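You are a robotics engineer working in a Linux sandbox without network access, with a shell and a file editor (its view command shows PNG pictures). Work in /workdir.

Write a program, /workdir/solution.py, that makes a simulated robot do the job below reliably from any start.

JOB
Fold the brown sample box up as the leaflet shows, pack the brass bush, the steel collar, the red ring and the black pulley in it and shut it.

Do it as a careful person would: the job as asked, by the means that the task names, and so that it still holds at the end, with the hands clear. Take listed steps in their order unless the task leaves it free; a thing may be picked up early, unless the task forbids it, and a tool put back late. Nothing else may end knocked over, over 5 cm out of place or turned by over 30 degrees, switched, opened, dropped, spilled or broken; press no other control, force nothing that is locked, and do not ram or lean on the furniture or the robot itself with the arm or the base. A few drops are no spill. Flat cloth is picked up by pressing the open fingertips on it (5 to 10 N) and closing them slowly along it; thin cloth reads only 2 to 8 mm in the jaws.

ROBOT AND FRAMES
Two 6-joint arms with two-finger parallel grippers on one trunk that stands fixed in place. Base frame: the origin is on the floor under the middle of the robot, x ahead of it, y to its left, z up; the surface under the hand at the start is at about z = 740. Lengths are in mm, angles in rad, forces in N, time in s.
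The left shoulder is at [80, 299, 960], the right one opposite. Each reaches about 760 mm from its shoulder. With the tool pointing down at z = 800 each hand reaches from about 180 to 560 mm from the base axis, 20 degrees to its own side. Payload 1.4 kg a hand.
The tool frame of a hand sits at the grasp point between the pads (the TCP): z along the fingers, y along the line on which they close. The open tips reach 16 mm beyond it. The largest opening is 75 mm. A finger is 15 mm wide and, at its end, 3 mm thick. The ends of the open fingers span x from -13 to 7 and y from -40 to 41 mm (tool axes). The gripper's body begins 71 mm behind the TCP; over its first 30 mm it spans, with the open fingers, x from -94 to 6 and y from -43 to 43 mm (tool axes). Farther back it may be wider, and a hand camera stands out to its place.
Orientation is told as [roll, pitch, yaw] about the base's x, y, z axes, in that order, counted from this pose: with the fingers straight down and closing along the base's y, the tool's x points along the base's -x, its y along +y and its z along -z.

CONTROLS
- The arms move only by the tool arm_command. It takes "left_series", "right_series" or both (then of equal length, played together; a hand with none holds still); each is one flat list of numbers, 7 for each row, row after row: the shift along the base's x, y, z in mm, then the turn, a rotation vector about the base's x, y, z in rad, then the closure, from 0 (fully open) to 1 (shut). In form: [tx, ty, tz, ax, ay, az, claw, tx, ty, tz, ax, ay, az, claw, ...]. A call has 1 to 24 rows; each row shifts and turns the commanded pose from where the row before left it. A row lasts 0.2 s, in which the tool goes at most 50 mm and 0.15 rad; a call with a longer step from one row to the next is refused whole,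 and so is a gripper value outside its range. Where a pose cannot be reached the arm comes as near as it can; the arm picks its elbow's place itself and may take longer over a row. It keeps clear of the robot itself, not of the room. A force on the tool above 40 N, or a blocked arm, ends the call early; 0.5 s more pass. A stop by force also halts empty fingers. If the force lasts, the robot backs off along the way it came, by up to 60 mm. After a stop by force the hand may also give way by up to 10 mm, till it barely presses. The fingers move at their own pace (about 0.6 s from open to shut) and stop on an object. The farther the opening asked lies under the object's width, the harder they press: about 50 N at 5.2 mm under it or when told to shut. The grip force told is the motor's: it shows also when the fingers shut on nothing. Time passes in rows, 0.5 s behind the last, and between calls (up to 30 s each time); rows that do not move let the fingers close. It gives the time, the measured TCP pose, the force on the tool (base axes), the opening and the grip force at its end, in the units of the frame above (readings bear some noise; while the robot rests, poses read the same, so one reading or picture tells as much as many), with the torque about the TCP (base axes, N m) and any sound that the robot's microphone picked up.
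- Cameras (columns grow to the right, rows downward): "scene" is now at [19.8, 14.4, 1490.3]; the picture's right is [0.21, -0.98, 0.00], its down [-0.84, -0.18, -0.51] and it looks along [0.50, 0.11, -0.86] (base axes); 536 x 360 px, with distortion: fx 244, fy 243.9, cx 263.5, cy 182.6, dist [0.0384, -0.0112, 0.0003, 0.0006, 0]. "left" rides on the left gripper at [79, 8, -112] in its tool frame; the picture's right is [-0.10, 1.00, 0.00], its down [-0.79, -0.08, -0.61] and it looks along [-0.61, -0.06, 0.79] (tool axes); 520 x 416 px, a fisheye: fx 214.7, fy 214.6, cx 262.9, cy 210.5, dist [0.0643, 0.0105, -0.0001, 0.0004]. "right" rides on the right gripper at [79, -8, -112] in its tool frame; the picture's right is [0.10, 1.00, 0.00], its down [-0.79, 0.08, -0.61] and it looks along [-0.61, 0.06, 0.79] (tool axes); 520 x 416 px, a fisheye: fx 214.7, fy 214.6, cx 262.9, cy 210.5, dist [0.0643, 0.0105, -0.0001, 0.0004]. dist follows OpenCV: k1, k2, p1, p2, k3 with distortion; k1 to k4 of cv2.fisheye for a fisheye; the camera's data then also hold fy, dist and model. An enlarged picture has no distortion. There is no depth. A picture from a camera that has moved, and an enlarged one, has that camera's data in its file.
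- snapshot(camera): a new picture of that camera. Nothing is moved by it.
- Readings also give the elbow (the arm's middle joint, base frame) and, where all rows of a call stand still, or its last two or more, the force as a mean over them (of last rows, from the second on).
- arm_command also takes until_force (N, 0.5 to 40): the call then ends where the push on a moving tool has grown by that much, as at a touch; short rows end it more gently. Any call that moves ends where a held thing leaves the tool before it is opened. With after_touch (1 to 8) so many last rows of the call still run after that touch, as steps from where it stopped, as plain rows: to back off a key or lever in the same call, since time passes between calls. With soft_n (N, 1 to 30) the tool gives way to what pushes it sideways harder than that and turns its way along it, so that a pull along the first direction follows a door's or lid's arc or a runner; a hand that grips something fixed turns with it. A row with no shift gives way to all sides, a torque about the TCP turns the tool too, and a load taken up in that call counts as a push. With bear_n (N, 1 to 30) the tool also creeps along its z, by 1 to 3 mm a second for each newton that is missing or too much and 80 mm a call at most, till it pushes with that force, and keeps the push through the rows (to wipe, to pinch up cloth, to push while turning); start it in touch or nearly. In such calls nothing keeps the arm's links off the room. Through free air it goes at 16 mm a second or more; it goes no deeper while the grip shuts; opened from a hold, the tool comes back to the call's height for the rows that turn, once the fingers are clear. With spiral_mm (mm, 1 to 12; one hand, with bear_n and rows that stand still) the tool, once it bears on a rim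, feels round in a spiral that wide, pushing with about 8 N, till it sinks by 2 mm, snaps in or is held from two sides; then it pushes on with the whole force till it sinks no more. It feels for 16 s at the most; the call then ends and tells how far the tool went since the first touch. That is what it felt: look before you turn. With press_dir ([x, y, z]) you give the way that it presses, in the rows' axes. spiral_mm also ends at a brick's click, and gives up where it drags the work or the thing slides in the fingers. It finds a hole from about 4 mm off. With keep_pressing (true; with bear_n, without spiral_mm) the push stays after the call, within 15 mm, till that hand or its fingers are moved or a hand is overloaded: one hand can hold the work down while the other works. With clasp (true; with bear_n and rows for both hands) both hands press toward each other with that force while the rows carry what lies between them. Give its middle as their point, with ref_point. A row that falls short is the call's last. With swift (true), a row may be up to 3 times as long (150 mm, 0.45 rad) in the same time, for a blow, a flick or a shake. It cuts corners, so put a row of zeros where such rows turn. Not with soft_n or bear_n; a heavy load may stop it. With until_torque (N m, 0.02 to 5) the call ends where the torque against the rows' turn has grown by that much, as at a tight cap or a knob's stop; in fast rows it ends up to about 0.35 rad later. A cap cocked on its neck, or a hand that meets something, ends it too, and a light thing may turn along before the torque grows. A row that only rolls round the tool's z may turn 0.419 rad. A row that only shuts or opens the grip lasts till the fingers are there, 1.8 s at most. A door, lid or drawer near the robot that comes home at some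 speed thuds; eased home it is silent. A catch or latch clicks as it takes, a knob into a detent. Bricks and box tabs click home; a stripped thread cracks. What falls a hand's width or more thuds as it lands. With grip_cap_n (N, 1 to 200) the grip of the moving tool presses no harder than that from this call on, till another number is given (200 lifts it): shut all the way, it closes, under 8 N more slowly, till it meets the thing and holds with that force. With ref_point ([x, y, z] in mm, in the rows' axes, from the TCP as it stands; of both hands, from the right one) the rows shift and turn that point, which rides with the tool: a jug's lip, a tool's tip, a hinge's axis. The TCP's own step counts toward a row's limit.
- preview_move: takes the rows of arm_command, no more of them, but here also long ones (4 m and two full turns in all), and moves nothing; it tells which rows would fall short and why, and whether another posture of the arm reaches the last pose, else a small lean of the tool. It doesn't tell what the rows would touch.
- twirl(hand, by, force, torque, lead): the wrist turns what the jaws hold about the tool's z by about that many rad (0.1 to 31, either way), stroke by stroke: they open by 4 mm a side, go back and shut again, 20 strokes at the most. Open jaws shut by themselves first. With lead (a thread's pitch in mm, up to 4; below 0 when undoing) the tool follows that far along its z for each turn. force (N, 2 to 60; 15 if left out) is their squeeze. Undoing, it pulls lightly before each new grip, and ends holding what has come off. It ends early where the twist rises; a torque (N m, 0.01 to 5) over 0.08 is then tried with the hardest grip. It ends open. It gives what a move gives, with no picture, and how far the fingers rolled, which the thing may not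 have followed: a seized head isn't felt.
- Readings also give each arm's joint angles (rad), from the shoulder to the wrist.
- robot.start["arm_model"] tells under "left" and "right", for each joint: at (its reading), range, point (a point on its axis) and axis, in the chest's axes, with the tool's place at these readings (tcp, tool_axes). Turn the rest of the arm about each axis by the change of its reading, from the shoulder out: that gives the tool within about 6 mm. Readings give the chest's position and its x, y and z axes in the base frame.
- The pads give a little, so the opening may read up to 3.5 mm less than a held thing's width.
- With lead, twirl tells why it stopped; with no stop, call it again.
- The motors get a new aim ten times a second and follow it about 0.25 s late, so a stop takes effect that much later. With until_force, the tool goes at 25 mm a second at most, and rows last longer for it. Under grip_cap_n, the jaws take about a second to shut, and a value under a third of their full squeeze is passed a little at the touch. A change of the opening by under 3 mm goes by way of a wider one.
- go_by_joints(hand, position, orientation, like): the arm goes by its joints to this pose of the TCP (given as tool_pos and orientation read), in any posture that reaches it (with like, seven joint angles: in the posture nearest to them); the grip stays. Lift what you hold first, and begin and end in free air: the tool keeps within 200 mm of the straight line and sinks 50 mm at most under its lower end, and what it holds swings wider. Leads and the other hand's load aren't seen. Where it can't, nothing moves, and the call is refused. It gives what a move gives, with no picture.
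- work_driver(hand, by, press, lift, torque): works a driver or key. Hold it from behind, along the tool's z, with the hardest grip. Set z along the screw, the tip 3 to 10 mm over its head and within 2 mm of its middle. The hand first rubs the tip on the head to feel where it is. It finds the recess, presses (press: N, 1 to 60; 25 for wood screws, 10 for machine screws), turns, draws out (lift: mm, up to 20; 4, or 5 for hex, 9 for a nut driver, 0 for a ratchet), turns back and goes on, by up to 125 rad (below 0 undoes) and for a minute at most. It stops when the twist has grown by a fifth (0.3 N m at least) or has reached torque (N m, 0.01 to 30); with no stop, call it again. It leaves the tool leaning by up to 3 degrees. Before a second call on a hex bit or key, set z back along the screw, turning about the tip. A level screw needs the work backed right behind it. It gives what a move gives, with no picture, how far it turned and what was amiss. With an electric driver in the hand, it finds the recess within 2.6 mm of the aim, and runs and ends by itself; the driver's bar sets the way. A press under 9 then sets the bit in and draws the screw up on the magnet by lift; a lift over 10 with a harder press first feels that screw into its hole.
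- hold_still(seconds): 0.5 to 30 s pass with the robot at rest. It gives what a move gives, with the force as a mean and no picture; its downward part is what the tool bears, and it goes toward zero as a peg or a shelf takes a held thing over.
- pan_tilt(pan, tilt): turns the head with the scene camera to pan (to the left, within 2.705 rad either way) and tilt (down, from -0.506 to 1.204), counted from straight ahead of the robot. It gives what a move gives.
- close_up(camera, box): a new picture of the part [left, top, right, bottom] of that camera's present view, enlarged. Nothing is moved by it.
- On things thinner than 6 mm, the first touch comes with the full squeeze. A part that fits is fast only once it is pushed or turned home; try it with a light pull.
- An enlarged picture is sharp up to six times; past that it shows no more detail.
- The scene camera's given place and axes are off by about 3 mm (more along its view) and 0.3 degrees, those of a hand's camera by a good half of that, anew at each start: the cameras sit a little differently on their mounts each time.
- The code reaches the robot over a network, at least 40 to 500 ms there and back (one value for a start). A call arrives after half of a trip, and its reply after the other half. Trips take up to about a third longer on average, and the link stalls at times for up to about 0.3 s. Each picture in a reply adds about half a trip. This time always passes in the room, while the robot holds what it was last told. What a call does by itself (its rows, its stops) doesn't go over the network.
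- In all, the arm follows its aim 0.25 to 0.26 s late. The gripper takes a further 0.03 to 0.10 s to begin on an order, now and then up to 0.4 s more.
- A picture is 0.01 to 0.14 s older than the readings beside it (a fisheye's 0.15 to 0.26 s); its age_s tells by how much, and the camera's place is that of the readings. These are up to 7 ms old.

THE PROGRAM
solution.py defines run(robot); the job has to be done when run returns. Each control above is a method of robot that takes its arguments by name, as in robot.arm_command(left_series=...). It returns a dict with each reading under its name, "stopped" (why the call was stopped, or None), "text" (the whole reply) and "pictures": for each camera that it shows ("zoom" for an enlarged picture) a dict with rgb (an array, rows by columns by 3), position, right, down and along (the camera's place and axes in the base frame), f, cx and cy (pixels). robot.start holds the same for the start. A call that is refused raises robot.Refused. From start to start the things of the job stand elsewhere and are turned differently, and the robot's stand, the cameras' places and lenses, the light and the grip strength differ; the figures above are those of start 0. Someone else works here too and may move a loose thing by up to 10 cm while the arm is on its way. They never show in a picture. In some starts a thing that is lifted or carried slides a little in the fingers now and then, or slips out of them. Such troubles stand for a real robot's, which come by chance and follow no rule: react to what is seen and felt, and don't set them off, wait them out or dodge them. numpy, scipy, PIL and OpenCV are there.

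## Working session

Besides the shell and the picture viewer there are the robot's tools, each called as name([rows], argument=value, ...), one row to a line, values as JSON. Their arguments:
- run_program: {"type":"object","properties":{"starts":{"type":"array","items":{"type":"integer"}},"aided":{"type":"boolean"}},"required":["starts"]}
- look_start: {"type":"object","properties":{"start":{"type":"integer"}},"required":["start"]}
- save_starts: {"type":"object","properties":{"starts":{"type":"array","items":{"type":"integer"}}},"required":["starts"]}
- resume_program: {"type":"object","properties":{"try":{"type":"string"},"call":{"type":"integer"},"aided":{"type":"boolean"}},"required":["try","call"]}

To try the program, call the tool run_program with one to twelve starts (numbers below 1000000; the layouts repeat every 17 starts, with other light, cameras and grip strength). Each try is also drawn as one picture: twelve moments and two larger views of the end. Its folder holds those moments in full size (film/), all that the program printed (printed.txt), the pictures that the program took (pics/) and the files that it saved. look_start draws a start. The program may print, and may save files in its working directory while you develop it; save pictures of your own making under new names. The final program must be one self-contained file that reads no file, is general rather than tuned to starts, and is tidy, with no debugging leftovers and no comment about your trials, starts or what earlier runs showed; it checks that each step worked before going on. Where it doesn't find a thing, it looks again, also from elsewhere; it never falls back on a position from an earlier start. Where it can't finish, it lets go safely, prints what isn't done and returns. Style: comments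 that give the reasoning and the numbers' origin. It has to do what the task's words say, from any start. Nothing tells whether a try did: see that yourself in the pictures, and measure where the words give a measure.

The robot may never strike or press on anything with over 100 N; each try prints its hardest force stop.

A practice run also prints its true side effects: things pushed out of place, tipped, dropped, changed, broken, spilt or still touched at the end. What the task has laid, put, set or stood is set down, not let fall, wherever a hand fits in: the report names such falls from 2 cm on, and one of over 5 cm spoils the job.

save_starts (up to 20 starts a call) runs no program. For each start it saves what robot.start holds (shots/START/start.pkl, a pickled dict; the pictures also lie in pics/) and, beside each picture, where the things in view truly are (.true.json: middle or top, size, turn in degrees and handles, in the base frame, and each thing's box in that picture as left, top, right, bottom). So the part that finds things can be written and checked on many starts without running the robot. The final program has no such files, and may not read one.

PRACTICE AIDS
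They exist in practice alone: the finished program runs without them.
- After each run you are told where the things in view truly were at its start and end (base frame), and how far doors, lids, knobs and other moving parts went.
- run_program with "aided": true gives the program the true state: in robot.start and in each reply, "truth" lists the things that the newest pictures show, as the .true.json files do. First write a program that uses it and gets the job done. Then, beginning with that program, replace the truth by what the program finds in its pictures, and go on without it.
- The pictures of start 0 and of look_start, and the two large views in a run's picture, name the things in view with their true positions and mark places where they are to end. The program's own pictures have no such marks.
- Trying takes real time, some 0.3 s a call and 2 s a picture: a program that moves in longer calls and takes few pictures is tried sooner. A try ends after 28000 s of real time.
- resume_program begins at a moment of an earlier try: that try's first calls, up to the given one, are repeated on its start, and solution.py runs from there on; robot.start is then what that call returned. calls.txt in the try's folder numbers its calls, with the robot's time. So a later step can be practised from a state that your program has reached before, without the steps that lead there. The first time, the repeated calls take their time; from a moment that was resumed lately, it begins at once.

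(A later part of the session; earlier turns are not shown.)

```bash
cd /workdir; cat dev/steps.py
```

```text
from rig import *

# ---------------------------------------------------------------- folding

KEPT, MOST = 0.56, 77.0   # a crease keeps this share of a fold held for some seconds, and at most this angle
CREASE_MOMENT = 250.0     # N mm that a long crease resists with


def polar(r, degrees):
    return r * np.array([np.cos(rad(degrees)), np.sin(rad(degrees))])


class Crease:
    """The upright plane across a crease whose parent lies on the bench, and a gripper that closes within it.

    Points are (outward, up) from the crease. The gripper's tilt is in degrees, body inward positive. The hand
    camera is on the side `camera` along the crease, and the body may be pitched that way to gain reach.
    """

    def __init__(self, rig, name, camera, along=0, pitch=0):
        panel, (R, t) = PANELS[name], rig.box.frames()['floor']
        self.out, self.axis, self.width = R @ panel.out, R @ panel.axis, panel.width
        x = self.axis * np.sign(self.axis @ camera)
        self.origin = R @ panel.at + t + along * x
        self.upright = turn(np.cross(Z, x), rad(pitch)) @ np.c_[x, np.cross(-Z, x), -Z]
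        self.outer = np.sign(self.upright[:, 1] @ self.out)
        self.corner = 6 * min(1, pitch / 5)

    def point(self, outward, up):
        return self.origin + outward * self.out + up * Z

    def way(self, outward, up):
        return outward * self.out + up * Z

    def tool(self, tilt):
        return turn(self.axis, rad(tilt)) @ self.upright

    def tip(self, outward):
        """The lowest corner of a fingertip that is so far outward of the gripper's middle."""
        return np.array([self.corner, self.outer * outward, 16])


class Folder:
    def __init__(self, rig):
        self.rig, self.box = rig, rig.box
        self.held_down = False

    def find_box(self):
        rig, box = self.rig, self.box
        views = [box.view(rig.reply['pictures']['scene'], 'scene')]
        box.search(views[0], (410, 0), 240, rad(np.arange(0, 360, 8)))
        box.fit(views[0], (6, 4, 3, 2))
        for hand in HANDS:
            views.append(box.view(rig.reply['pictures'][hand], hand, rig.joints(hand)))
            box.fit(views[-1])
        lid_right = np.cos(box.pose[2]) < 0
        self.lead, self.rear = HANDS if lid_right else HANDS[::-1]
        self.far, self.near = '-+' if lid_right else '+-'
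        grid = np.mgrid[150:500:2, -800:801:8, :1].transpose(1, 2, 3, 0)[:, :, 0] + TABLE * Z
        bench = np.array([np.nan_to_num(view.sample(view.tint, view.project(grid))) < -0.18 for view in views])
        self.edge = grid[np.argmax(bench[0][:, 50:151].mean(1) > 0.25), 0, 0]
        self.ends = grid[0, bench.any(0)[85:].mean(0) > 0.5, 1][[0, -1]]
        self.station = np.array([max(self.edge + 88, 388.), 132 if lid_right else -132, np.pi if lid_right else 0])

    @staticmethod
    def own(hand):
        return Y if hand == 'left' else -Y

    def on_box(self, u, v, z, pose=None):
        pose = self.box.pose if pose is None else pose
        return np.array([*pose[:2], TABLE]) + turn(Z, pose[2]) @ [u, v, z]

    def park(self, *hands):
        self.rig.move({h: self.rig.route(h, 290 * X + 320 * self.own(h) + 900 * Z, DOWN, clear=130) for h in hands})

    def gap(self):
        """Shift and turn from the box's place to the station."""
        gap = self.station - self.box.pose
        return np.r_[gap[:2], (gap[2] + np.pi) % (2 * np.pi) - np.pi]

    def drag(self):
        rig, box = self.rig, self.box
        u = np.clip((390 - box.pose[0]) / np.cos(box.pose[2]), -55, 55) * (box.angles['side' + self.near] < 15)
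        # The hand cameras point at the robot and would meet its body from fingertips nearer than x = 295.
        spots = {h: next(((u, v) for v in row if self.on_box(u, v, 0)[0] > 295), (u, row[-1])) for h, row in (
            (self.lead, (-140, -105) if box.angles['front'] < 15 else (25,)), (self.rear, (230, 200, 170)))}
        # Inside the box the gripper has to stand nearly upright to clear the walls.
        tools = {h: leaning(0, 10 if spots[h][1] == 25 else 25, 90 * self.own(h)[1]) for h in HANDS}

        def aims(z, pose=None, force=None):
            return {h: rig.aim(h, self.on_box(*spots[h], z, pose), tools[h], force=force and force(h)) for h in HANDS}

        for _ in range(3):
            before = box.pose.copy()
            rig.move({h: rig.route(h, self.on_box(*spots[h], 30), tools[h], opening=0) for h in HANDS})
            for h in (self.lead, self.rear):
                rig.learn_lag(h)
                rig.look(h)
            if np.hypot(*(box.pose - before)[:2]) < 20:
                break
        rig.move({h: [a] for h, a in aims(12).items()}, step=12)
        rig.move({h: [a] for h, a in aims(3, force=lambda h: -6 * Z).items()}, step=4)
        for _ in range(3):
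            start, gap = box.pose.copy(), self.gap()
            if np.hypot(*gap[:2]) < 7 and abs(gap[2]) < 0.03:
                break
            before = sum(rig.where(h)[0] for h in HANDS), rig.where('left')[0] - rig.where('right')[0]
            way = [aims(3, start + gap * k, lambda h: 3.3 * unit(self.on_box(*spots[h], 0, self.station)
                                                                 - self.on_box(*spots[h], 0)) - 6 * Z)
                   for k in np.linspace(0, 1, 5)]
            rig.move({h: [a[h] for a in way] for h in HANDS}, step=15)
            line = rig.where('left')[0] - rig.where('right')[0]
            spin = np.arctan2(np.cross(before[1], line)[2], before[1] @ line)
            middle = sum(rig.where(h)[0] for h in HANDS) / 2
            centre = middle + turn(Z, spin) @ (self.on_box(0, 0, 0) - before[0] / 2)
            box.forget(np.arange(3), [*centre[:2], start[2] + spin], [6, 6, 0.03])
            rig.look(self.lead)
            # A fingertip may have slid on the card.
            spots = {h: ((rig.where(h)[0] - self.on_box(0, 0, 0)) @ turn(Z, box.pose[2]))[:2] for h in HANDS}
        rig.move({h: [aims(3, force=lambda h: -3 * Z)[h], aims(50)[h]] for h in HANDS}, step=15)
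        box.loosen(15, 0.03)

    def across(self, hand, name, poses, along=0):
        """The way of standing over a crease that reaches all (outward, up, tilt) with the least pitch."""
        lengthwise = name[-1] in '+-'
        # At the front the fingers' broad backs have to clear the ears, which takes some pitch.
        pitches = (0, 10, 20, 30, 38)[2 * (name == 'inner'):]
        # The box wanders by a centimetre or so under the hand, and may be brought back to the station.
        for shifts, spare in (([-12 * X, 12 * X, self.gap() * [1, 1, 0]], 0.06), ([-4 * X, 4 * X], 0.06),
                              ([0 * X], 0.04), ([0 * X], 0.01)):
            for pitch in pitches:
                how = dict(camera=self.own(hand) if lengthwise else -X, along=along, pitch=pitch)
                c = Crease(self.rig, name, **how)
                if self.rig.reaches(hand, ((c.point(r, z) + shift, c.tool(tilt))
                                           for r, z, tilt in poses for shift in shifts), spare):
                    return how
        raise Trouble(f'the {hand} hand does not reach the {name}')

    def bend(self, name):
        angles = self.box.angles
        return angles[name] + (angles['top'] if name == 'inner' else 0)

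    @staticmethod
    def span(name):
        """From the crease to the free edge; the inner wall is taken between its tabs."""
        return 47 if name == 'inner' else PANELS[name].width

    def expect(self, name, angle, spread=10):
        if name == 'inner':
            # Of the two creases beside the narrow top strip, the inner one takes nearly all of a fold.
            self.box.set_angle('top', angle / 8, 3)
            angle *= 7 / 8
        self.box.set_angle(name, angle, spread)
        self.box.loosen(5, 0.03)

    def roll(self, hand, name, along=0, tilts=(16, 48), goal=44):
        """Fold a panel up with one hand: one fingertip holds the parent down, the other pad squeezes the
        panel's edge, and the hand rocks over the first tip. Each stroke starts from what the last one left."""
        rig, rest, width = self.rig, max(0, self.bend(name)), self.span(name)
        flat = rest < 4
        if flat:
            # The pad has only the card's 3 mm to bite on: it takes a hard squeeze, and a short stroke.
            inside, strokes, tilt, press, squeeze = min(66 - width, 22), 1, tilts[0], 23, 15 - 2 * (name == 'inner')
        else:
            inside, strokes, tilt, press, squeeze = 5 + 6 * (name == 'inner'), 3, tilts[1], 13, 12
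        opening = inside + width + 9
        hover = polar(width, rest)[1] + 22
        how = self.across(hand, name, [(20, max(hover, 60), -3), (20, 0, -3), (-5, 10, tilt)], along)
        c = Crease(rig, name, **how)
        rig.travel(hand, c.point(-inside, hover), c.tool(-3), c.tip(-opening / 2), opening)
        rig.look(hand)
        if abs(self.bend(name) - rest) > 6 or flat and self.bend(name) > 6:
            return
        c = Crease(rig, name, **how)

        def on_tip(a, w, press=0, moment=0, up=1.5, opening=None):
            return rig.aim(hand, c.point(-inside, up), c.tool(a), c.tip(-w / 2), -press * Z, moment * c.axis, opening)

        def squeezed(a):
            """Opening and fold at a tilt, with the edge sticking to the pad."""
            meets = np.arcsin(min(1, (inside * np.sin(rad(a)) + polar(width, rest)[1] + 3) / width))
            return inside * np.cos(rad(a)) + width * np.cos(meets), a + deg(meets)

        rig.settle(hand, c.point(-inside, 10), c.tool(-3), c.tip(-opening / 2))
        rig.move({hand: [on_tip(-3, opening, 4, -100)]}, step=3)
        for _ in range(strokes):
            span = squeezed(-3)[0]
            rig.move({hand: [on_tip(-3, opening, 8, -100)]}, step=20)
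            # A moment brings the outer tip down on the bench too; it is eased till that tip slides to the edge.
            for moment in (-650, -300, 0, 250) if flat else (-100,):
                rig.move({hand: [on_tip(-3, span, min(press, 20), moment)]}, step=20)
                rig.grip(hand, span - 8 if flat else 0, grip_cap_n=10)
                rig.report(hand, name, 'shut')
                if rig.width(hand) < span + 2:
                    break
            if rig.width(hand) < 15:
                rest = max(rest, goal + 5)
                break
            way = [on_tip(-3, span, press, max(moment, -200) * flat, opening=0)] * (1 + 2 * flat)
            way += [on_tip(a, squeezed(a)[0], press, CREASE_MOMENT) for a in np.linspace(0, tilt, 5)[1:]]
            try:
                rig.move({hand: way}, step=15, spin=0.05 if flat else 0.1, grip_cap_n=squeeze)
                rig.wait(1.5 if flat else 2)
            except Trouble:
                break
            rig.report(hand, name, 'held')
            slipped = rig.width(hand) < 15
            rest = max(rest, KEPT * squeezed(tilt * (0.5 if slipped and flat else 1))[1] - 3)
            rig.move({hand: [on_tip(tilt, rig.width(hand), 8, CREASE_MOMENT / 2),
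                             on_tip(0.8 * tilt, opening, 8, opening=opening)]}, step=25)
            if rest > goal:
                break
        rig.grip(hand, opening)
        rig.move({hand: [on_tip(0.3 * tilt, opening, up=12), on_tip(0, opening, up=60)]}, step=25)
        self.expect(name, rest)
        rig.look(hand)

    def take_hold(self, hand, name, how, tilt):
        """Straddle a raised panel and shut on it, which brings it into line with the fingers.
        Returns how far from the crease the fingertips hold it; None if a close look finds it too low."""
        rig, width = self.rig, self.span(name)

        def plan():
            level, out = polar(width, 90 + tilt - self.bend(name))
            r = max(level - 19, 12, (out + 8) * np.tan(rad(-tilt)))
            return level, r, r * out / level - 12, out + 6

        def pose(r, out):
            c = Crease(rig, name, **how)
            return c.point(*(polar(r, 90 + tilt) + polar(out, tilt))), c.tool(tilt), c.tip(0)

        level, r, inner, outer = plan()
        opening = outer - inner + 4
        rig.travel(hand, *pose(level + 20, outer - opening / 2), opening)
        rig.look(hand)
        level, r, inner, outer = plan()
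        if level - r < 9:
            return None
        middle = outer - opening / 2
        rig.settle(hand, *pose(level + 5, middle), tries=1)
        rig.move({hand: [rig.aim(hand, *pose(r, middle))]}, step=8)
        # The edge rises as the panel comes into line and takes the pad along: shut by steps, and rise with it.
        rise = 0.6 * (width - level)
        rig.push(hand, [rig.aim(hand, *pose(r + rise * k ** 2, middle * (1 - k)), opening=opening * (1 - k) + 4 * k)
                        for k in np.linspace(0, 1, 7)[1:]], step=8)
        rig.report(hand, name, 'caught')
        rig.push(hand, [(*rig.sent[hand], 0)])
        rig.report(hand, name, 'pinched')
        if not 1 < rig.width(hand) < 6:
            raise Trouble(f'the {name} is not flat between the fingers')
        return r + rise

    def overfold(self, hand, name, along=0, top=139):
        rig = self.rig
        # The wrist bends only so far away from the robot. Where it runs out, the box is drawn nearer meanwhile.
        for nearer in (0, 15, 30, 45):
            try:
                how = self.across(hand, name, [(25, 60, 0), (nearer - 15, 15, top - 90)], along)
                break
            except Trouble:
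                if nearer == 45 or name[-1] != self.near:
                    raise
        r = self.take_hold(hand, name, how, 0)
        if r is None:
            return
        # Held by a panel, the box goes where the hand goes: back to the station, if it has wandered.
        self.box.forget(np.arange(3), self.box.pose + self.gap(), [4, 4, 0.02])
        c = Crease(rig, name, **how)

        def at(angle, load, r=r):
            point = c.point(*polar(r, angle)) + nearer * (angle - 90) / (top - 90) * c.out
            return rig.aim(hand, point, c.tool(angle - 90), c.tip(0), -4 * load * Z, CREASE_MOMENT * load * c.axis)

        rig.push(hand, [at(90, 0)], step=6, spin=0.04)
        rig.move({hand: [at(a, 1) for a in np.linspace(90, top, 4)]}, step=15, spin=0.1)
        rig.wait(3)
        rig.report(hand, name, 'over')
        rig.move({hand: [at(110, 0.6), at(90, 0.3)]}, step=20)
        rig.grip(hand, 40)
        rig.move({hand: [at(90, 0, 70)]}, step=20)
        self.expect(name, MOST)
        rig.look(hand)

    def raise_front(self):
        rig, hand = self.rig, self.lead
        how = self.across(hand, 'inner', [(45, 25, -45), (-60, 75, 35), (-35, 47, 45)])
        for _ in range(8):
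            if self.bend('inner') < 17:
                self.roll(hand, 'inner', 0, (36, 40), 20)
            elif r := self.take_hold(hand, 'inner', how, -45):
                break
        else:
            raise Trouble('the inner wall does not come up')
        c = Crease(rig, 'front', **how)

        def at(front, top, inner, force=0, heading=0, r=r):
            place = polar(48.5, front) + polar(6, front + top) + polar(r, front + top + inner)
< truncated lines 298-310 >
...rig, 'front', **how)

        def pose(front, heading, r=0):
            return c.point(*(polar(48.5, front) + polar(r, heading))), c.tool(heading - 90), c.tip(0)

        rig.grip(hand, 22)
        self.believe(front=(34, 6), top=(4, 3), inner=(16, 6))
        rig.look(hand)
        c, front = Crease(rig, 'front', **how), self.box.angles['front']
        heading = front + self.bend('inner')
        rig.settle(hand, *pose(front, heading, 20), tries=1)
        rig.settle(hand, *pose(front, heading, -2))
        rig.report(hand, 'front', 'deep %s' % ((rig.where(hand, c.tip(0))[0] - pose(front, heading)[0]) @ np.c_[c.out, Z]))
        rig.grip(hand, 0, grip_cap_n=22)
        rig.report(hand, 'front', 'pinched')
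        if not 1 < rig.width(hand) < 9:
            raise Trouble('the inner wall is not between the fingers')
        # The hand leans in while it lays the front wall back, and learns on the way how hard that wall resists.
        resists = 4
        for front, heading in ((32, 80), (30, 97), (26, 112), (18, 114), (12, 114), (12, 114)):
            point, R, at = pose(front, heading)
            force = c.way(*polar(-3, front) + polar(resists, front - 90))
            rig.push(hand, [rig.aim(hand, point, R, at, force, 280 * c.axis)] * 2, step=8, spin=0.1)
            tip = rig.where(hand, at)[0] - c.origin
            reached = deg(np.arctan2(tip[2], tip @ c.out))
            rig.report(hand, 'front', 'top %.0f %.0f %.1f' % (front, reached, resists))
            resists += 1 + np.clip(0.15 * (reached - front), -2, 1.5)
        rig.wait(3)
        rig.report(hand, 'front', 'top held')
        rig.push(hand, [rig.aim(hand, *pose(26, 95, 4))], step=12)
        rig.grip(hand, 35)
        rig.move({hand: [rig.aim(hand, *pose(26, 95, 85))]}, step=20, grip_cap_n=200)
        self.believe(front=(26, 10), top=(48, 12), inner=(15, 3))
        rig.look(hand)

    def believe(self, **angles):
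        for name, (angle, spread) in angles.items():
            self.box.set_angle(name, angle, spread)
        self.box.loosen(5, 0.03)

    def roll_in(self):
        """Roll the inner wall in over the front ears. One fingertip leads it; the other keeps the front upright."""
        rig, hand = self.rig, self.lead
        how = self.across(hand, 'front', [(75, 70, -30), (10, 55, -30), (-3, 5, 0)])
        wide = polar(62, -30)

        def on_wall(front, bend):
            heading = front + bend
            return polar(48.5, front) + polar(6, heading - 15) + polar(32, heading) + polar(1.5, heading - 90)

        def span(inner, outer, inward, down):
            line = np.subtract(outer, inner)
            opening, tilt = np.hypot(*line), deg(np.arctan2(line[1], line[0]))
            return rig.aim(hand, c.point(*inner), c.tool(tilt), c.tip(-opening / 2), c.way(-inward, -down),
                           inward * line[1] * (opening < 50) * c.axis, opening)

        def lead(*way):
            """Through (inner tip, outer tip, inward force, downward force); tells where the two tips are then."""
            rig.push(hand, [span(*p) for p in way], step=6, spin=0.08)
            tips = [(rig.where(hand, c.tip(s * rig.width(hand) / 2))[0] - c.origin) @ np.c_[c.out, Z] for s in (-1, 1)]
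            rig.report(hand, 'front', '%s %s %s' % (np.round(np.r_[way[-1]]), tips[0].round(), tips[1].round()))
            return tips

        c = Crease(rig, 'front', **how)
        rig.travel(hand, c.point(*on_wall(self.box.angles['front'] - 12, self.bend('inner'))), c.tool(-30), c.tip(-31), 62, 130)
        rig.look(hand)
        c, front = Crease(rig, 'front', **how), self.box.angles['front']
        lead(*[(on_wall(f, bend), on_wall(f, bend) + wide, *polar(1 + (f - front) / 15, f + bend - 75))
               for f, bend in np.linspace((front, self.bend('inner') + 4), (74, 96), 5)])
        # The sides lean out, so the ears' corners stand some 6 mm too high. Pressing on them rights the sides.
        lead(((-29, 52), (-29, 52) + wide, 1.5, 6))
        lead(((-29, 48), (-29, 48) + wide, 0.5, 12))
        lead(*[((-30, 48), outer, 1 + k, 9 - k) for k, outer in enumerate(((16, 23), (9, 26), (2, 29)))])
        # That has dragged the ears far in, where they prop the wall up. Each time it is eased they spring back.
        inward = 4
        for load in (10, 12, 13, 14, 16, 18, 20):
            if load in (12, 14, 18):
                # The wall's spring may have slid the box from under the holding hand.
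                self.believe(front=(82, 6), top=(86, 4), inner=(22, 6), **{'side' + k: (88, 3) for k in '+-'},
                             **{'front ear' + k: (95, 10) for k in '+-'})
                self.box.follow(rig.picture(hand))
                c = Crease(rig, 'front', **how)
            for lift in (0, 3, 6):
                inner, outer = lead(((-28, 57 + lift), (2, 35 + lift), inward, 0.5))
                inward = np.clip(inward + 0.35 * (outer[0] - 1.5), 2, 8)
                if inner[1] > 55.5:
                    break
            if lead(((-30, 46), (2, 28), inward - 1, load))[0][1] < 39:
                break
        else:
            raise Trouble('the inner wall does not go down over the ears')
        arc = [(-5, 49.5) + polar(31, 180 + dip) + polar(1.5, 90 + dip) for dip in (30, 42, 55)]
        lead(*[(tip, (3, min(26, tip[1])), 1.5, 4) for tip in arc])
        for _ in range(4):
            load = 4
            for _ in range(4):
                above = lead(((-24, 12), (4, 12), 0, load))[0][1] - 13
                load += np.clip(0.4 * above, -4, 3)
                if abs(above) < 3.5:
                    break
            if self.seat_tabs(c):
                break
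        else:
            raise Trouble('the tabs do not click into their slots')
        rig.push(hand, [rig.aim(hand, c.point(-3, 90), c.tool(0))], step=20)
        for name in ('front', 'side+', 'side-', 'front ear+', 'front ear-'):
            self.box.set_angle(name, 89.5, 1)
        self.believe(top=(80, 1), inner=(100, 1))
        rig.look(hand)

    def seat_tabs(self, c):
        """Squeeze the foot of the double wall shut, then slide the pads down it under a lighter squeeze."""
        rig, hand, clicks = self.rig, self.lead, self.rig.clicks
        rig.push(hand, [rig.aim(hand, c.point(-3, 12), c.tool(0), opening=0)], step=5)
        rig.push(hand, [(*rig.sent[hand], 0)])
        rig.report(hand, 'front', 'low %s' % ((rig.where(hand)[0] - c.origin) @ np.c_[c.out, Z]).round())
        place = rig.where(hand)[0]
        for force in (8, 20, 26, 30, 33):
            if rig.clicks > clicks or rig.width(hand) > 11:
                break
            rig.push(hand, [rig.aim(hand, place, c.tool(0), force=-force * Z)], step=8, grip_cap_n=20)
            rig.wait(1)
            rig.report(hand, 'front', 'drag %d %.1f' % (force, (rig.where(hand)[0] - c.origin)[2]))
        rig.push(hand, [rig.aim(hand, rig.where(hand)[0], c.tool(0), force=-2 * Z)], step=15)
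        rig.push(hand, [rig.aim(hand, c.point(-8, 14), c.tool(0), opening=28)], step=3, grip_cap_n=200)
        return rig.clicks > clicks

    def hold_down(self, v=240, force=16):
        rig, hand = self.rig, self.rear
        if self.held_down:
            return
        R = leaning(0, 25, 90 * self.own(hand)[1])
        rig.travel(hand, self.on_box(0, v, 30), R, opening=0)
        rig.look(hand)
        spot = self.on_box(0, v, 3)
        rig.move({hand: [rig.aim(hand, spot + 9 * Z, R)]}, step=12)
        rig.move({hand: [rig.aim(hand, spot, R, force=-4 * Z)]}, step=4)
        rig.move({hand: [rig.aim(hand, spot, R, force=-force * Z)]}, step=12)
        self.held_down = True

    def let_go(self, hand):
        self.held_down = False
        point, R = self.rig.where(hand)
        self.rig.move({hand: [self.rig.aim(hand, point, R, force=-3 * Z), self.rig.aim(hand, point + 40 * Z, R)]},
                      step=20)

    def fold_ear(self, hand, name, top=138):
        """Pinch an ear from above and turn it about its crease. A push would only lean the side wall over."""
        rig, ear, side = self.rig, PANELS[name], PANELS[name].parent
        sign = np.sign(ear.at[0])

        def grasp(angle, lean=90, up=0):
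            """Fingertips 18 mm down the ear and 35 mm from its crease; the camera swings by the robot's side."""
            R, t = self.box.frames(**{name: angle, side: lean})[name]
            x = unit(R @ ear.out * [1, 1, 0]) * (1 if name[-1] == self.far else -1)
            point = R @ [sign * 119.5, ear.at[1] + 35 * ear.out[1], 0] + t + up * Z
            return point, turn(Z, rad(10 * twist * (angle < 10))) @ np.c_[x, np.cross(-Z, x), -Z]

        twist = np.sign((self.box.frames()[name][0] @ ear.axis)[2])
        start, lean = self.box.angles[name], self.box.angles[side]
        rig.travel(hand, *grasp(start, lean, 45), opening=40, clear=80)
        rig.look(hand)
        start, lean = self.box.angles[name], self.box.angles[side]
        rig.settle(hand, *grasp(start, lean, 26), tries=1)
        rig.move({hand: [rig.aim(hand, *grasp(start, lean))]}, step=10)
        rig.move({hand: [rig.aim(hand, *grasp(max(start, 10)), opening=0)]}, step=4)
        rig.grip(hand, 0)
        rig.report(hand, name, 'pinched')
        if rig.width(hand) < 1:
            raise Trouble(f'the {name} is not between the fingers')
        rig.move({hand: [rig.aim(hand, *grasp(a)) for a in np.linspace(max(start, 10), top, 10)]}, step=12)
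        rig.report(hand, name, 'turned')
        rig.wait(2.5)
        rig.report(hand, name, 'held')
        rig.move({hand: [rig.aim(hand, *grasp(a)) for a in np.linspace(top, 80, 4)]}, step=15)
        rig.grip(hand, 30)
        rig.move({hand: [rig.aim(hand, *grasp(80, 85, 50))]}, step=15)
        self.box.set_angle(name, MOST, 6)
        self.box.set_angle(side, lean, 4)
        self.box.loosen(4, 0.03)
        rig.look(hand)

    def over_floor(self, swung):
        """The lead hand's tool over the floor: at 0 it closes along the back crease with its camera to the front,
        at 1 it has swung round a quarter turn and leans out of the lid's way."""
        front = deg(self.box.pose[2]) - 90
        side = self.own(self.lead)[1]
        return (turn(Y, rad(-12 * swung)) @ leaning(front - 180 + side * 90 * swung, 15 + 25 * swung, front))

    def hold_ears(self):
        """The back ears spring out over the back wall and would wedge it. The lead hand's open fingers draw both
        in, and their tips then stand on the floor, which holds the box down as well."""
        rig, hand = self.rig, self.lead
        rig.travel(hand, self.on_box(0, 108, 70), self.over_floor(0), opening=75, clear=80)
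        rig.look(hand)
        R = self.over_floor(0)
        rig.settle(hand, self.on_box(0, 110, 50), R, tries=1)
        rig.settle(hand, self.on_box(0, 110, 13 + 33 * np.tan(rad(self.box.angles['back']))), R, tries=1)
        rig.settle(hand, self.on_box(0, 52, 13), R)
        rig.report(hand, 'lid', 'drawn')
        spot = self.on_box(0, 52, 3)
        rig.move({hand: [rig.aim(hand, spot, R, force=-4 * Z)]}, step=4)
        rig.move({hand: [rig.aim(hand, spot, R, force=-12 * Z)]}, step=10)

    def lift_lid(self):
        rig, hand = self.rig, self.rear
        how = self.across(hand, 'flap', [(0, 25, 0), (-60, 140, 25)])
        r = self.take_hold(hand, 'flap', how, 0)
        c = Crease(rig, 'back', **how)

        def at(back, lid, flap, outward=0, up=0, r=r):
            place = polar(48.5, back) + polar(143, back + lid) + polar(r, back + lid + flap)
            return rig.aim(hand, c.point(*place), c.tool(back + lid + flap - 90), c.tip(0), c.way(outward, up))

        rig.push(hand, [at(0, 0, 90, 2, -6)], step=8)
        self.hold_ears()
        for b, l, f in ((3, 3, 85), (12, 8, 78), (22, 10, 74), (33, 10, 72)):
            rig.move({hand: [at(b, l, f, *(polar(2, b + l) + polar(2, b + l + 90)))]}, step=12, spin=0.1)
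            rig.report(hand, 'lid', 'lift %d' % b)
        rig.wait(2)
        rig.move({hand: [at(22, 6, 76), at(14, 3, 80)]}, step=15)
        rig.grip(hand, 40)
        rig.move({hand: [at(14, 3, 80, r=70)]}, step=20)
        self.believe(back=(13, 5), lid=(4, 4), **{'back ear' + k: (112, 6) for k in '+-'})
        rig.look(hand)

    def on_lid(self, c, back, lid, r=128, off=0, force=0):
        """Aim for the rear hand's shut fingertips on the lid's outer face, r from its crease."""
        place = polar(48.5, back) + polar(r, back + lid) + polar(3 + off, back + lid - 90)
        # Under a low lid the fingers' sloping back carries its corner, so the tips stay that much below it.
        place += polar((143 - r) * np.tan(rad(max(0, 50 - back - lid))), back + lid - 90)
        return c.point(*place), c.tool(-50), TIP, c.way(*polar(force, back + lid + 80))

    def raise_back(self):
        rig, hand = self.rig, self.rear
        c, back, lid = Crease(rig, 'back', -X), self.box.angles['back'], self.box.angles['lid']
        if back + lid < 8:
            raise Trouble('the lid does not stay off the bench')
        corner = polar(48.5, back) + polar(143, back + lid)
        rig.travel(hand, c.point(*(corner + [30, -10])), c.tool(-50), opening=0, clear=corner[1] + 60)
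        rig.move({hand: [rig.aim(hand, *self.on_lid(c, back, lid, off=3))]}, step=12)
        for b in np.linspace(back, 48, 4)[1:]:
            rig.move({hand: [rig.aim(hand, *self.on_lid(c, b, lid + 6, force=2))]}, step=15)
            rig.report(hand, 'lid', 'up %.0f' % b)
        lead = self.lead
        spot = rig.where(lead)[0]
        rig.move({lead: [rig.aim(lead, spot, self.over_floor(0), force=-10 * Z, opening=0)]})
        rig.grip(lead, 0)
        rig.move({lead: [rig.aim(lead, spot, self.over_floor(k), force=-10 * Z) for k in np.linspace(0, 1, 7)]})
        rig.report(lead, 'lid', 'swung')
        for b in (60, 72, 84):
            rig.move({hand: [rig.aim(hand, *self.on_lid(c, b, lid + 8, force=2))]}, step=15)
            rig.report(hand, 'lid', 'up %.0f' % b)
        rig.wait(2)
        rig.move({hand: [rig.aim(hand, *self.on_lid(c, b, lid, off=off)) for b, off in ((75, 0), (60, 0), (45, 10), (42, 40))]},
                 step=25)
        self.believe(back=(40, 6), lid=(1, 2), **{'back ear' + k: (85, 3) for k in '+-'})
        self.park(hand)
        rig.look('scene')

    def centre_box(self):
        """The lead hand, still on the floor, slides the box to where both hands reach into it, and lets go."""
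        rig, hand = self.rig, self.lead
        point, R = rig.where(hand)
        shift = np.r_[max(self.edge + 88, 388) - self.box.pose[0], -self.box.pose[1], 0]
        rig.move({hand: [rig.aim(hand, point + k * shift, R, force=2.5 * unit(shift) - 7 * Z) for k in (0, 0.5, 1)]}, step=15)
        self.box.forget(np.arange(2), self.box.pose[:2] + (rig.where(hand)[0] - point)[:2], [5, 5])
        self.box.loosen(0, 0.08)
        self.let_go(hand)
        self.park(hand)
        rig.look('scene')
```

```bash
cd /workdir; cat dev/parts.py
```

```text
from steps import *

# ---------------------------------------------------------------- packing

UPRIGHT = 10   # degrees that the hand leans toward its camera when it sets a part into the box


class Packer(Folder):
    def __init__(self, rig):
        super().__init__(rig)
        self.places, self.phantoms = {}, []

    def packed(self, name):
        return name in self.places and self.places[name][2] > TABLE + 1

    def others(self, name):
        return [place for other, place in self.places.items() if other != name]

    def sighting(self, view, name, centre, reach, ruled_out=()):
        """Where a picture shows a part, on the bench or, where `centre` lies on it, on the box's floor;
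        and by how much it is surer of that than it has to be."""
        rig, taken = self.rig, [*self.others(name), *ruled_out]
        for hand in HANDS:
            # A hand camera is a black lump of the pulley's size.
            ray = rig.where(hand, np.array([88, 0, -120.]))[0] - view.eye
            if hand != view.camera and ray[2] < 0:
                taken += [view.eye + ray * (z - view.eye[2]) / ray[2] * [1, 1, 0] + Z * (TABLE - view.eye[2])
                          for z in (TABLE - 10, TABLE + 30)]
        place, sure = find_part(view, name, centre, reach, taken)
        rig.say('%s %s %.2f' % (name, view.camera, sure))
        # In the box the walls and the other parts hide a good share of the rim.
        return place, sure - (0.6 if centre[2] > TABLE + 1 else 0.78)

    def spot_part(self, view, name, centre, reach):
        place, surplus = self.sighting(view, name, centre, reach)
        if surplus > 0:
            self.places[name] = place
        self.rig.note_part(name, place if surplus > 0 else None, view.camera)
        return surplus > 0

    def survey(self, names):
        """Find parts with the hands drawn back; for those that are hidden, look from other places too."""
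        rig, best = self.rig, {name: 0 for name in names}
        for name in names:
            self.places.pop(name, None)
        for x, y, lean in ((340, 300, 40), (290, 320, 0), (340, 180, 40), (340, 400, 30)):
            rig.move({h: rig.route(h, x * X + y * self.own(h) + 920 * Z, leaning(0, lean, 180), opening=75, clear=175)
                      for h in HANDS}, grip_cap_n=200)
            for camera in ('scene', *HANDS):
                view = rig.picture(camera)
                self.box.follow(view)
                centre = (self.edge + 230) * X + (0 if camera == 'scene' else 290 * self.own(camera)) + TABLE * Z
                for name in names:
                    if best[name] < 0.15:
                        place, surplus = self.sighting(view, name, centre, (240, 620 if camera == 'scene' else 340),
                                                       [place for other, place in self.phantoms if other == name])
                        if surplus > best[name]:
                            self.places[name], best[name] = place, surplus
                            rig.note_part(name, place, camera)
                if min(best.values()) > 0.15:
                    break
            if lean == 0 and self.box.angles['front'] > 80:
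                view = self.peer_in()
                for name in names:
                    if name not in self.places:
                        self.spot_part(view, name, self.on_box(0, 0, CARD), (70, 55))
            if all(name in self.places for name in names):
                return
        self.phantoms = []
        raise Trouble('not found: ' + ', '.join(name for name in names if name not in self.places))

    def peer_in(self):
        """A picture from straight over the open box."""
        rig, hand = self.rig, self.lead
        side = self.own(hand)
        rig.travel(hand, self.on_box(0, 0, 75) - 45 * side, leaning(-90 * side[1], 15, 90 * side[1]), opening=75, clear=130)
        view = rig.picture(hand)
        self.box.follow(view)
        return view

    @staticmethod
    def hand_for(place):
        return 'left' if place[1] > 0 else 'right'

    def crowding(self, name, place, R):
        """By how many mm the open gripper, as a row of balls, would run into the card, the other parts, the
        leaflet at the back of the bench, the robot's plate or the wall beside the bench."""
        y = PARTS[name][0] + 12
        balls = np.array([(0, y, 8, 8), (0, -y, 8, 8), (-12, y + 9, -25, 20), (-12, -y - 9, -25, 20), (-20, 28, -68, 30),
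                          (-20, -28, -68, 30), (-70, 0, -75, 32), (84, 0, -112, 26)])
        at, size = place + (balls[:, :3] - TIP) @ R.T, balls[:, 3]
        card = np.concatenate([PANELS[n].face @ A.T + t for n, (A, t) in self.box.frames().items()])
        things = np.array([place + 1000 * Z, *card[card[:, 2] > TABLE + 10]])
        gaps = [cKDTree(things).query(at)[0] - 5, at[:, 0] - 180, at[:, 1] - self.ends[0] + 30,
                np.where(at[:, 2] > TABLE + 45, self.edge + 335 + 0.3 * (at[:, 2] - TABLE) - at[:, 0], 99)]
        gaps += [np.linalg.norm(at - other - 4 * Z, axis=1) - 25 for other in self.others(name)]
        return (size - np.array(gaps)).clip(0).max(1).sum()

    def approach(self, name, place, leans=(UPRIGHT, 20, 30, 40, 48, -15, -30)):
        """The lean and the tool's axes for a part at a place: as upright, and as straight out from the arm's
        foot, as reach and room allow. Also tells what it lacks in room."""
        hand = self.hand_for(place)
        out = place - self.rig.chains[hand].point[0]
        heading, options = deg(np.arctan2(out[1], out[0])), []
        for lean in leans:
            for swing in (0, 30, -30, 60, -60, 90, -90):
                R = leaning(heading + swing, lean, heading + swing + 180)
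                crowding = self.crowding(name, place, R)
                options.append((crowding + abs(lean - UPRIGHT) / 2 + abs(swing) / 30 + 30 * (lean > 40), lean, R, crowding))
        for _, lean, R, crowding in sorted(options, key=lambda option: option[0]):
            if self.rig.reaches(hand, [(place, R), (place + 60 * Z, R)]) and not (
                    place[0] < 370 and self.rig.meets_body(hand, place - 6 * X, R, TIP)):
                return lean, R, crowding
        return None, None, np.inf

    def in_the_way(self):
        """Points that the blank passes on its way to the station, and where the hands work at its two ends."""
        blank = np.concatenate([np.r_[p.rim, p.face[::4]] for p in PANELS.values()])
        poses = [self.box.pose + k * self.gap() for k in np.linspace(0, 1, 9)]
        ends = [self.on_box(u, v, 0, self.station) for u in (-45, 0, 45) for v in (-215, 350)]
        return np.concatenate([blank @ turn(Z, pose[2]).T + [*pose[:2], TABLE] for pose in poses] + [ends])

    def handy(self, name, place, busy):
        """Whether a part can wait at this place till it is packed: out of the work, and beyond the raised lid."""
        lean, _, crowding = self.approach(name, place) if abs(place[1]) > 315 else (None, None, 0)
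        return lean == UPRIGHT and crowding < 6 and np.linalg.norm(busy - place, axis=1).min() > 58

    def waiting_place(self, name, hand, lean, busy):
        """The nearest handy place on a hand's side of the bench, and the tool's axes for it."""
        side = self.own(hand)
        grid = [x * X + y * side + TABLE * Z for x in np.arange(self.edge + 60, 500, 20) for y in range(345, 540, 15)]
        for place in sorted(grid, key=lambda place: np.linalg.norm(place[:2] - [380, 350 * side[1]])):
            if (self.ends[0] + 60 < place[1] < self.ends[1] - 60 and np.linalg.norm(busy - place, axis=1).min() > 70
                    and all(np.linalg.norm(other - place) > 85 for other in self.others(name))
                    and self.handy(name, place, busy)):
                _, R, crowding = self.approach(name, place, [lean])
                if crowding < 10:
                    return place, R
        raise Trouble(f'there is no room to set the {name} aside')

    def clearance(self, hand):
        """How high a hand carries its fingertips: over the parts, the walls, or the raised lid."""
        return 55 if self.box.angles['front'] < 80 else 85 if hand == self.lead else 175

    def pick(self, name):
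        """Take a part from the bench; returns the hand and its lean."""
        rig, (radius, _, level, width) = self.rig, PARTS[name]
        for _ in range(5):
            place = self.places[name]
            hand, (lean, R, _) = self.hand_for(place), self.approach(name, place)
            if self.packed(name) or lean is None:
                raise Trouble(f'the {name} is out of reach')
            at = TIP + lean / 12 * X
            rig.travel(hand, place + 50 * Z, R, at, min(75, 2 * radius + 24), self.clearance(hand))
            view = rig.picture(hand)
            if not self.spot_part(view, name, place, (130, 130)):
                self.phantoms.append((name, place))
                raise Trouble(f'the {name} is not where it was')
            if np.linalg.norm(self.places[name] - place) < 15:
                break
        else:
            raise Trouble(f'the {name} keeps moving')
        # Touching the bench beside the part tells the fingertips' true height.
        place = self.places[name]
        rig.settle(hand, place + 27 * Z, R, at, tries=1)
        rig.move({hand: [rig.aim(hand, place + 11 * Z, R, at)]}, step=8)
        rig.move({hand: [rig.aim(hand, place, R, at, -3.5 * Z)]}, step=4)
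        ground = rig.where(hand, at)[0][2] - TABLE
        rig.report(hand, name, 'ground %.1f' % ground)
        if ground > 19:
            raise Trouble(f'the fingers have landed on the {name}')
        # By as much as the bench is higher than the hand took it to be, the part is up its line of sight.
        place = place + (view.eye - place) * ground / (view.eye[2] - TABLE)
        # Leaning fingers have to reach past its middle, or they would squeeze it out.
        rig.settle(hand, place + level * Z + 7 * R[:, 2] * [1, 1, 0], R, at)
        rig.grip(hand, 0)
        rig.report(hand, name, 'gripped')
        if not width - 6 < rig.width(hand) < 2 * radius + 3:
            raise Trouble(f'the {name} is not between the fingers')
        return hand, lean

    def put(self, hand, name, place, R, lean):
        """Lower the held part till it stands, let go of it and see where it is."""
        rig, at, place = self.rig, TIP + lean / 12 * X, place + PARTS[name][2] * Z
        if rig.width(hand) < 15:
            raise Trouble(f'the {name} has slipped out')
        rig.settle(hand, place + 28 * Z, R, at, tries=1)
        rig.move({hand: [rig.aim(hand, place + 11 * Z, R, at)]}, step=8)
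        rig.move({hand: [rig.aim(hand, place, R, at, -4 * Z)]}, step=4)
        rig.report(hand, name, 'set %.1f' % (rig.where(hand, at)[0] - place)[2])
        opening = rig.width(hand) + 12
        rig.push(hand, [rig.aim(hand, place, R, at, -1 * Z), rig.aim(hand, place, R, at, opening=opening)], step=8)
        rig.move({hand: [rig.aim(hand, place + 25 * Z, R, at), rig.aim(hand, place + 70 * Z, R, at)] }, step=15)
        self.places[name] = place - PARTS[name][2] * Z
        rig.wait(0.5)
        if not self.spot_part(rig.picture(hand), name, self.places[name], (30, 30)):
            raise Trouble(f'the {name} is not where it was put')

    def set_aside(self, name, hand, lean, busy):
        place, R = self.waiting_place(name, hand, lean, busy)
        self.rig.travel(hand, place + 45 * Z, R, clear=min(self.clearance(hand), 85))
        self.put(hand, name, place, R, lean)

    def recover(self):
        """After a mishap with a part: set down whatever is held, open the hands and draw them up."""
        rig = self.rig
        for hand in HANDS:
            point, R = rig.where(hand)
            if rig.opening[hand] < 5 and rig.width(hand) > 15:
                with suppress(Trouble):
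                    rig.move({hand: [rig.aim(hand, point * [1, 1, 0] + TABLE * Z, R, force=-2 * Z)]}, step=5, until_force=12)
                rig.grip(hand, min(75, rig.width(hand) + 12))
            if point[2] < TABLE + 80 and rig.width(hand) > 15:
                rig.push(hand, [rig.aim(hand, point * [1, 1, 0] + (TABLE + 80) * Z, R)], step=15)

    def clear_bench(self):
        """Move the parts that lie in the blank's way, or too far out to be packed in one go, to handy places."""
        self.survey(PARTS)
        for _ in range(10):
            busy = self.in_the_way()
            awkward = [name for name, place in self.places.items() if not self.handy(name, place, busy)]
            if not awkward:
                return
            name = min(awkward, key=lambda name: self.places[name][0])
            try:
                self.set_aside(name, *self.pick(name), busy)
            except Trouble as trouble:
                self.rig.say(trouble)
                self.recover()
                self.survey([name])
        raise Trouble('the parts cannot be cleared out of the way')

    def berth(self, name, hand):
        """The free place on the box's floor, in the hand's own row if it can be, that leaves the most room."""
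        row = -31 if hand == self.lead else 31
        spots = [(u, v) for v in (row, -row) for u in (33, -33)] + [(u, v) for u in range(-44, 45, 11) for v in (-40, 0, 40)]
        for room in (58, 50, 0):
            for u, v in spots:
                if all(np.linalg.norm(other - self.on_box(u, v, CARD)) > room for other in self.others(name)):
                    return u, v

    def stow(self, name, hand):
        rig, (u, v) = self.rig, self.berth(name, hand)

        def tool():
            yaw = deg(self.box.pose[2]) % 180 - 180 * (deg(self.box.pose[2]) % 180 > 90) - 90 * self.own(hand)[1]
            return leaning(yaw, UPRIGHT, yaw + 180)

        if hand == self.rear:
            rig.travel(hand, self.on_box(u, 170, 175), tool(), clear=175)
        rig.travel(hand, self.on_box(u, v, 85), tool(), clear=85)
        rig.look(hand)
        rig.settle(hand, self.on_box(u, v, 65), tool(), tries=1)
        self.put(hand, name, self.on_box(u, v, CARD), tool(), UPRIGHT)

    def pack(self):
        rig = self.rig
        for _ in range(16):
            loose = [name for name in PARTS if not self.packed(name)]
            if not loose:
                return
            name = min(loose, key=lambda name: (self.hand_for(self.places[name]) == self.rear, self.places[name][0]))
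            try:
                hand, lean = self.pick(name)
                if lean == UPRIGHT:
                    self.stow(name, hand)
                    self.withdraw(hand)
                else:
                    self.set_aside(name, hand, lean, self.on_box(0, 0, 0)[None])
            except Trouble as trouble:
                rig.say(trouble)
                self.recover()
                self.survey([name])
        raise Trouble('not packed: ' + ', '.join(loose))

    def withdraw(self, hand):
        rig = self.rig
        if hand == self.rear:
            rig.move({hand: [rig.aim(hand, self.on_box(0, 170, 175), rig.where(hand)[1])]})
        else:
            self.park(hand)
```

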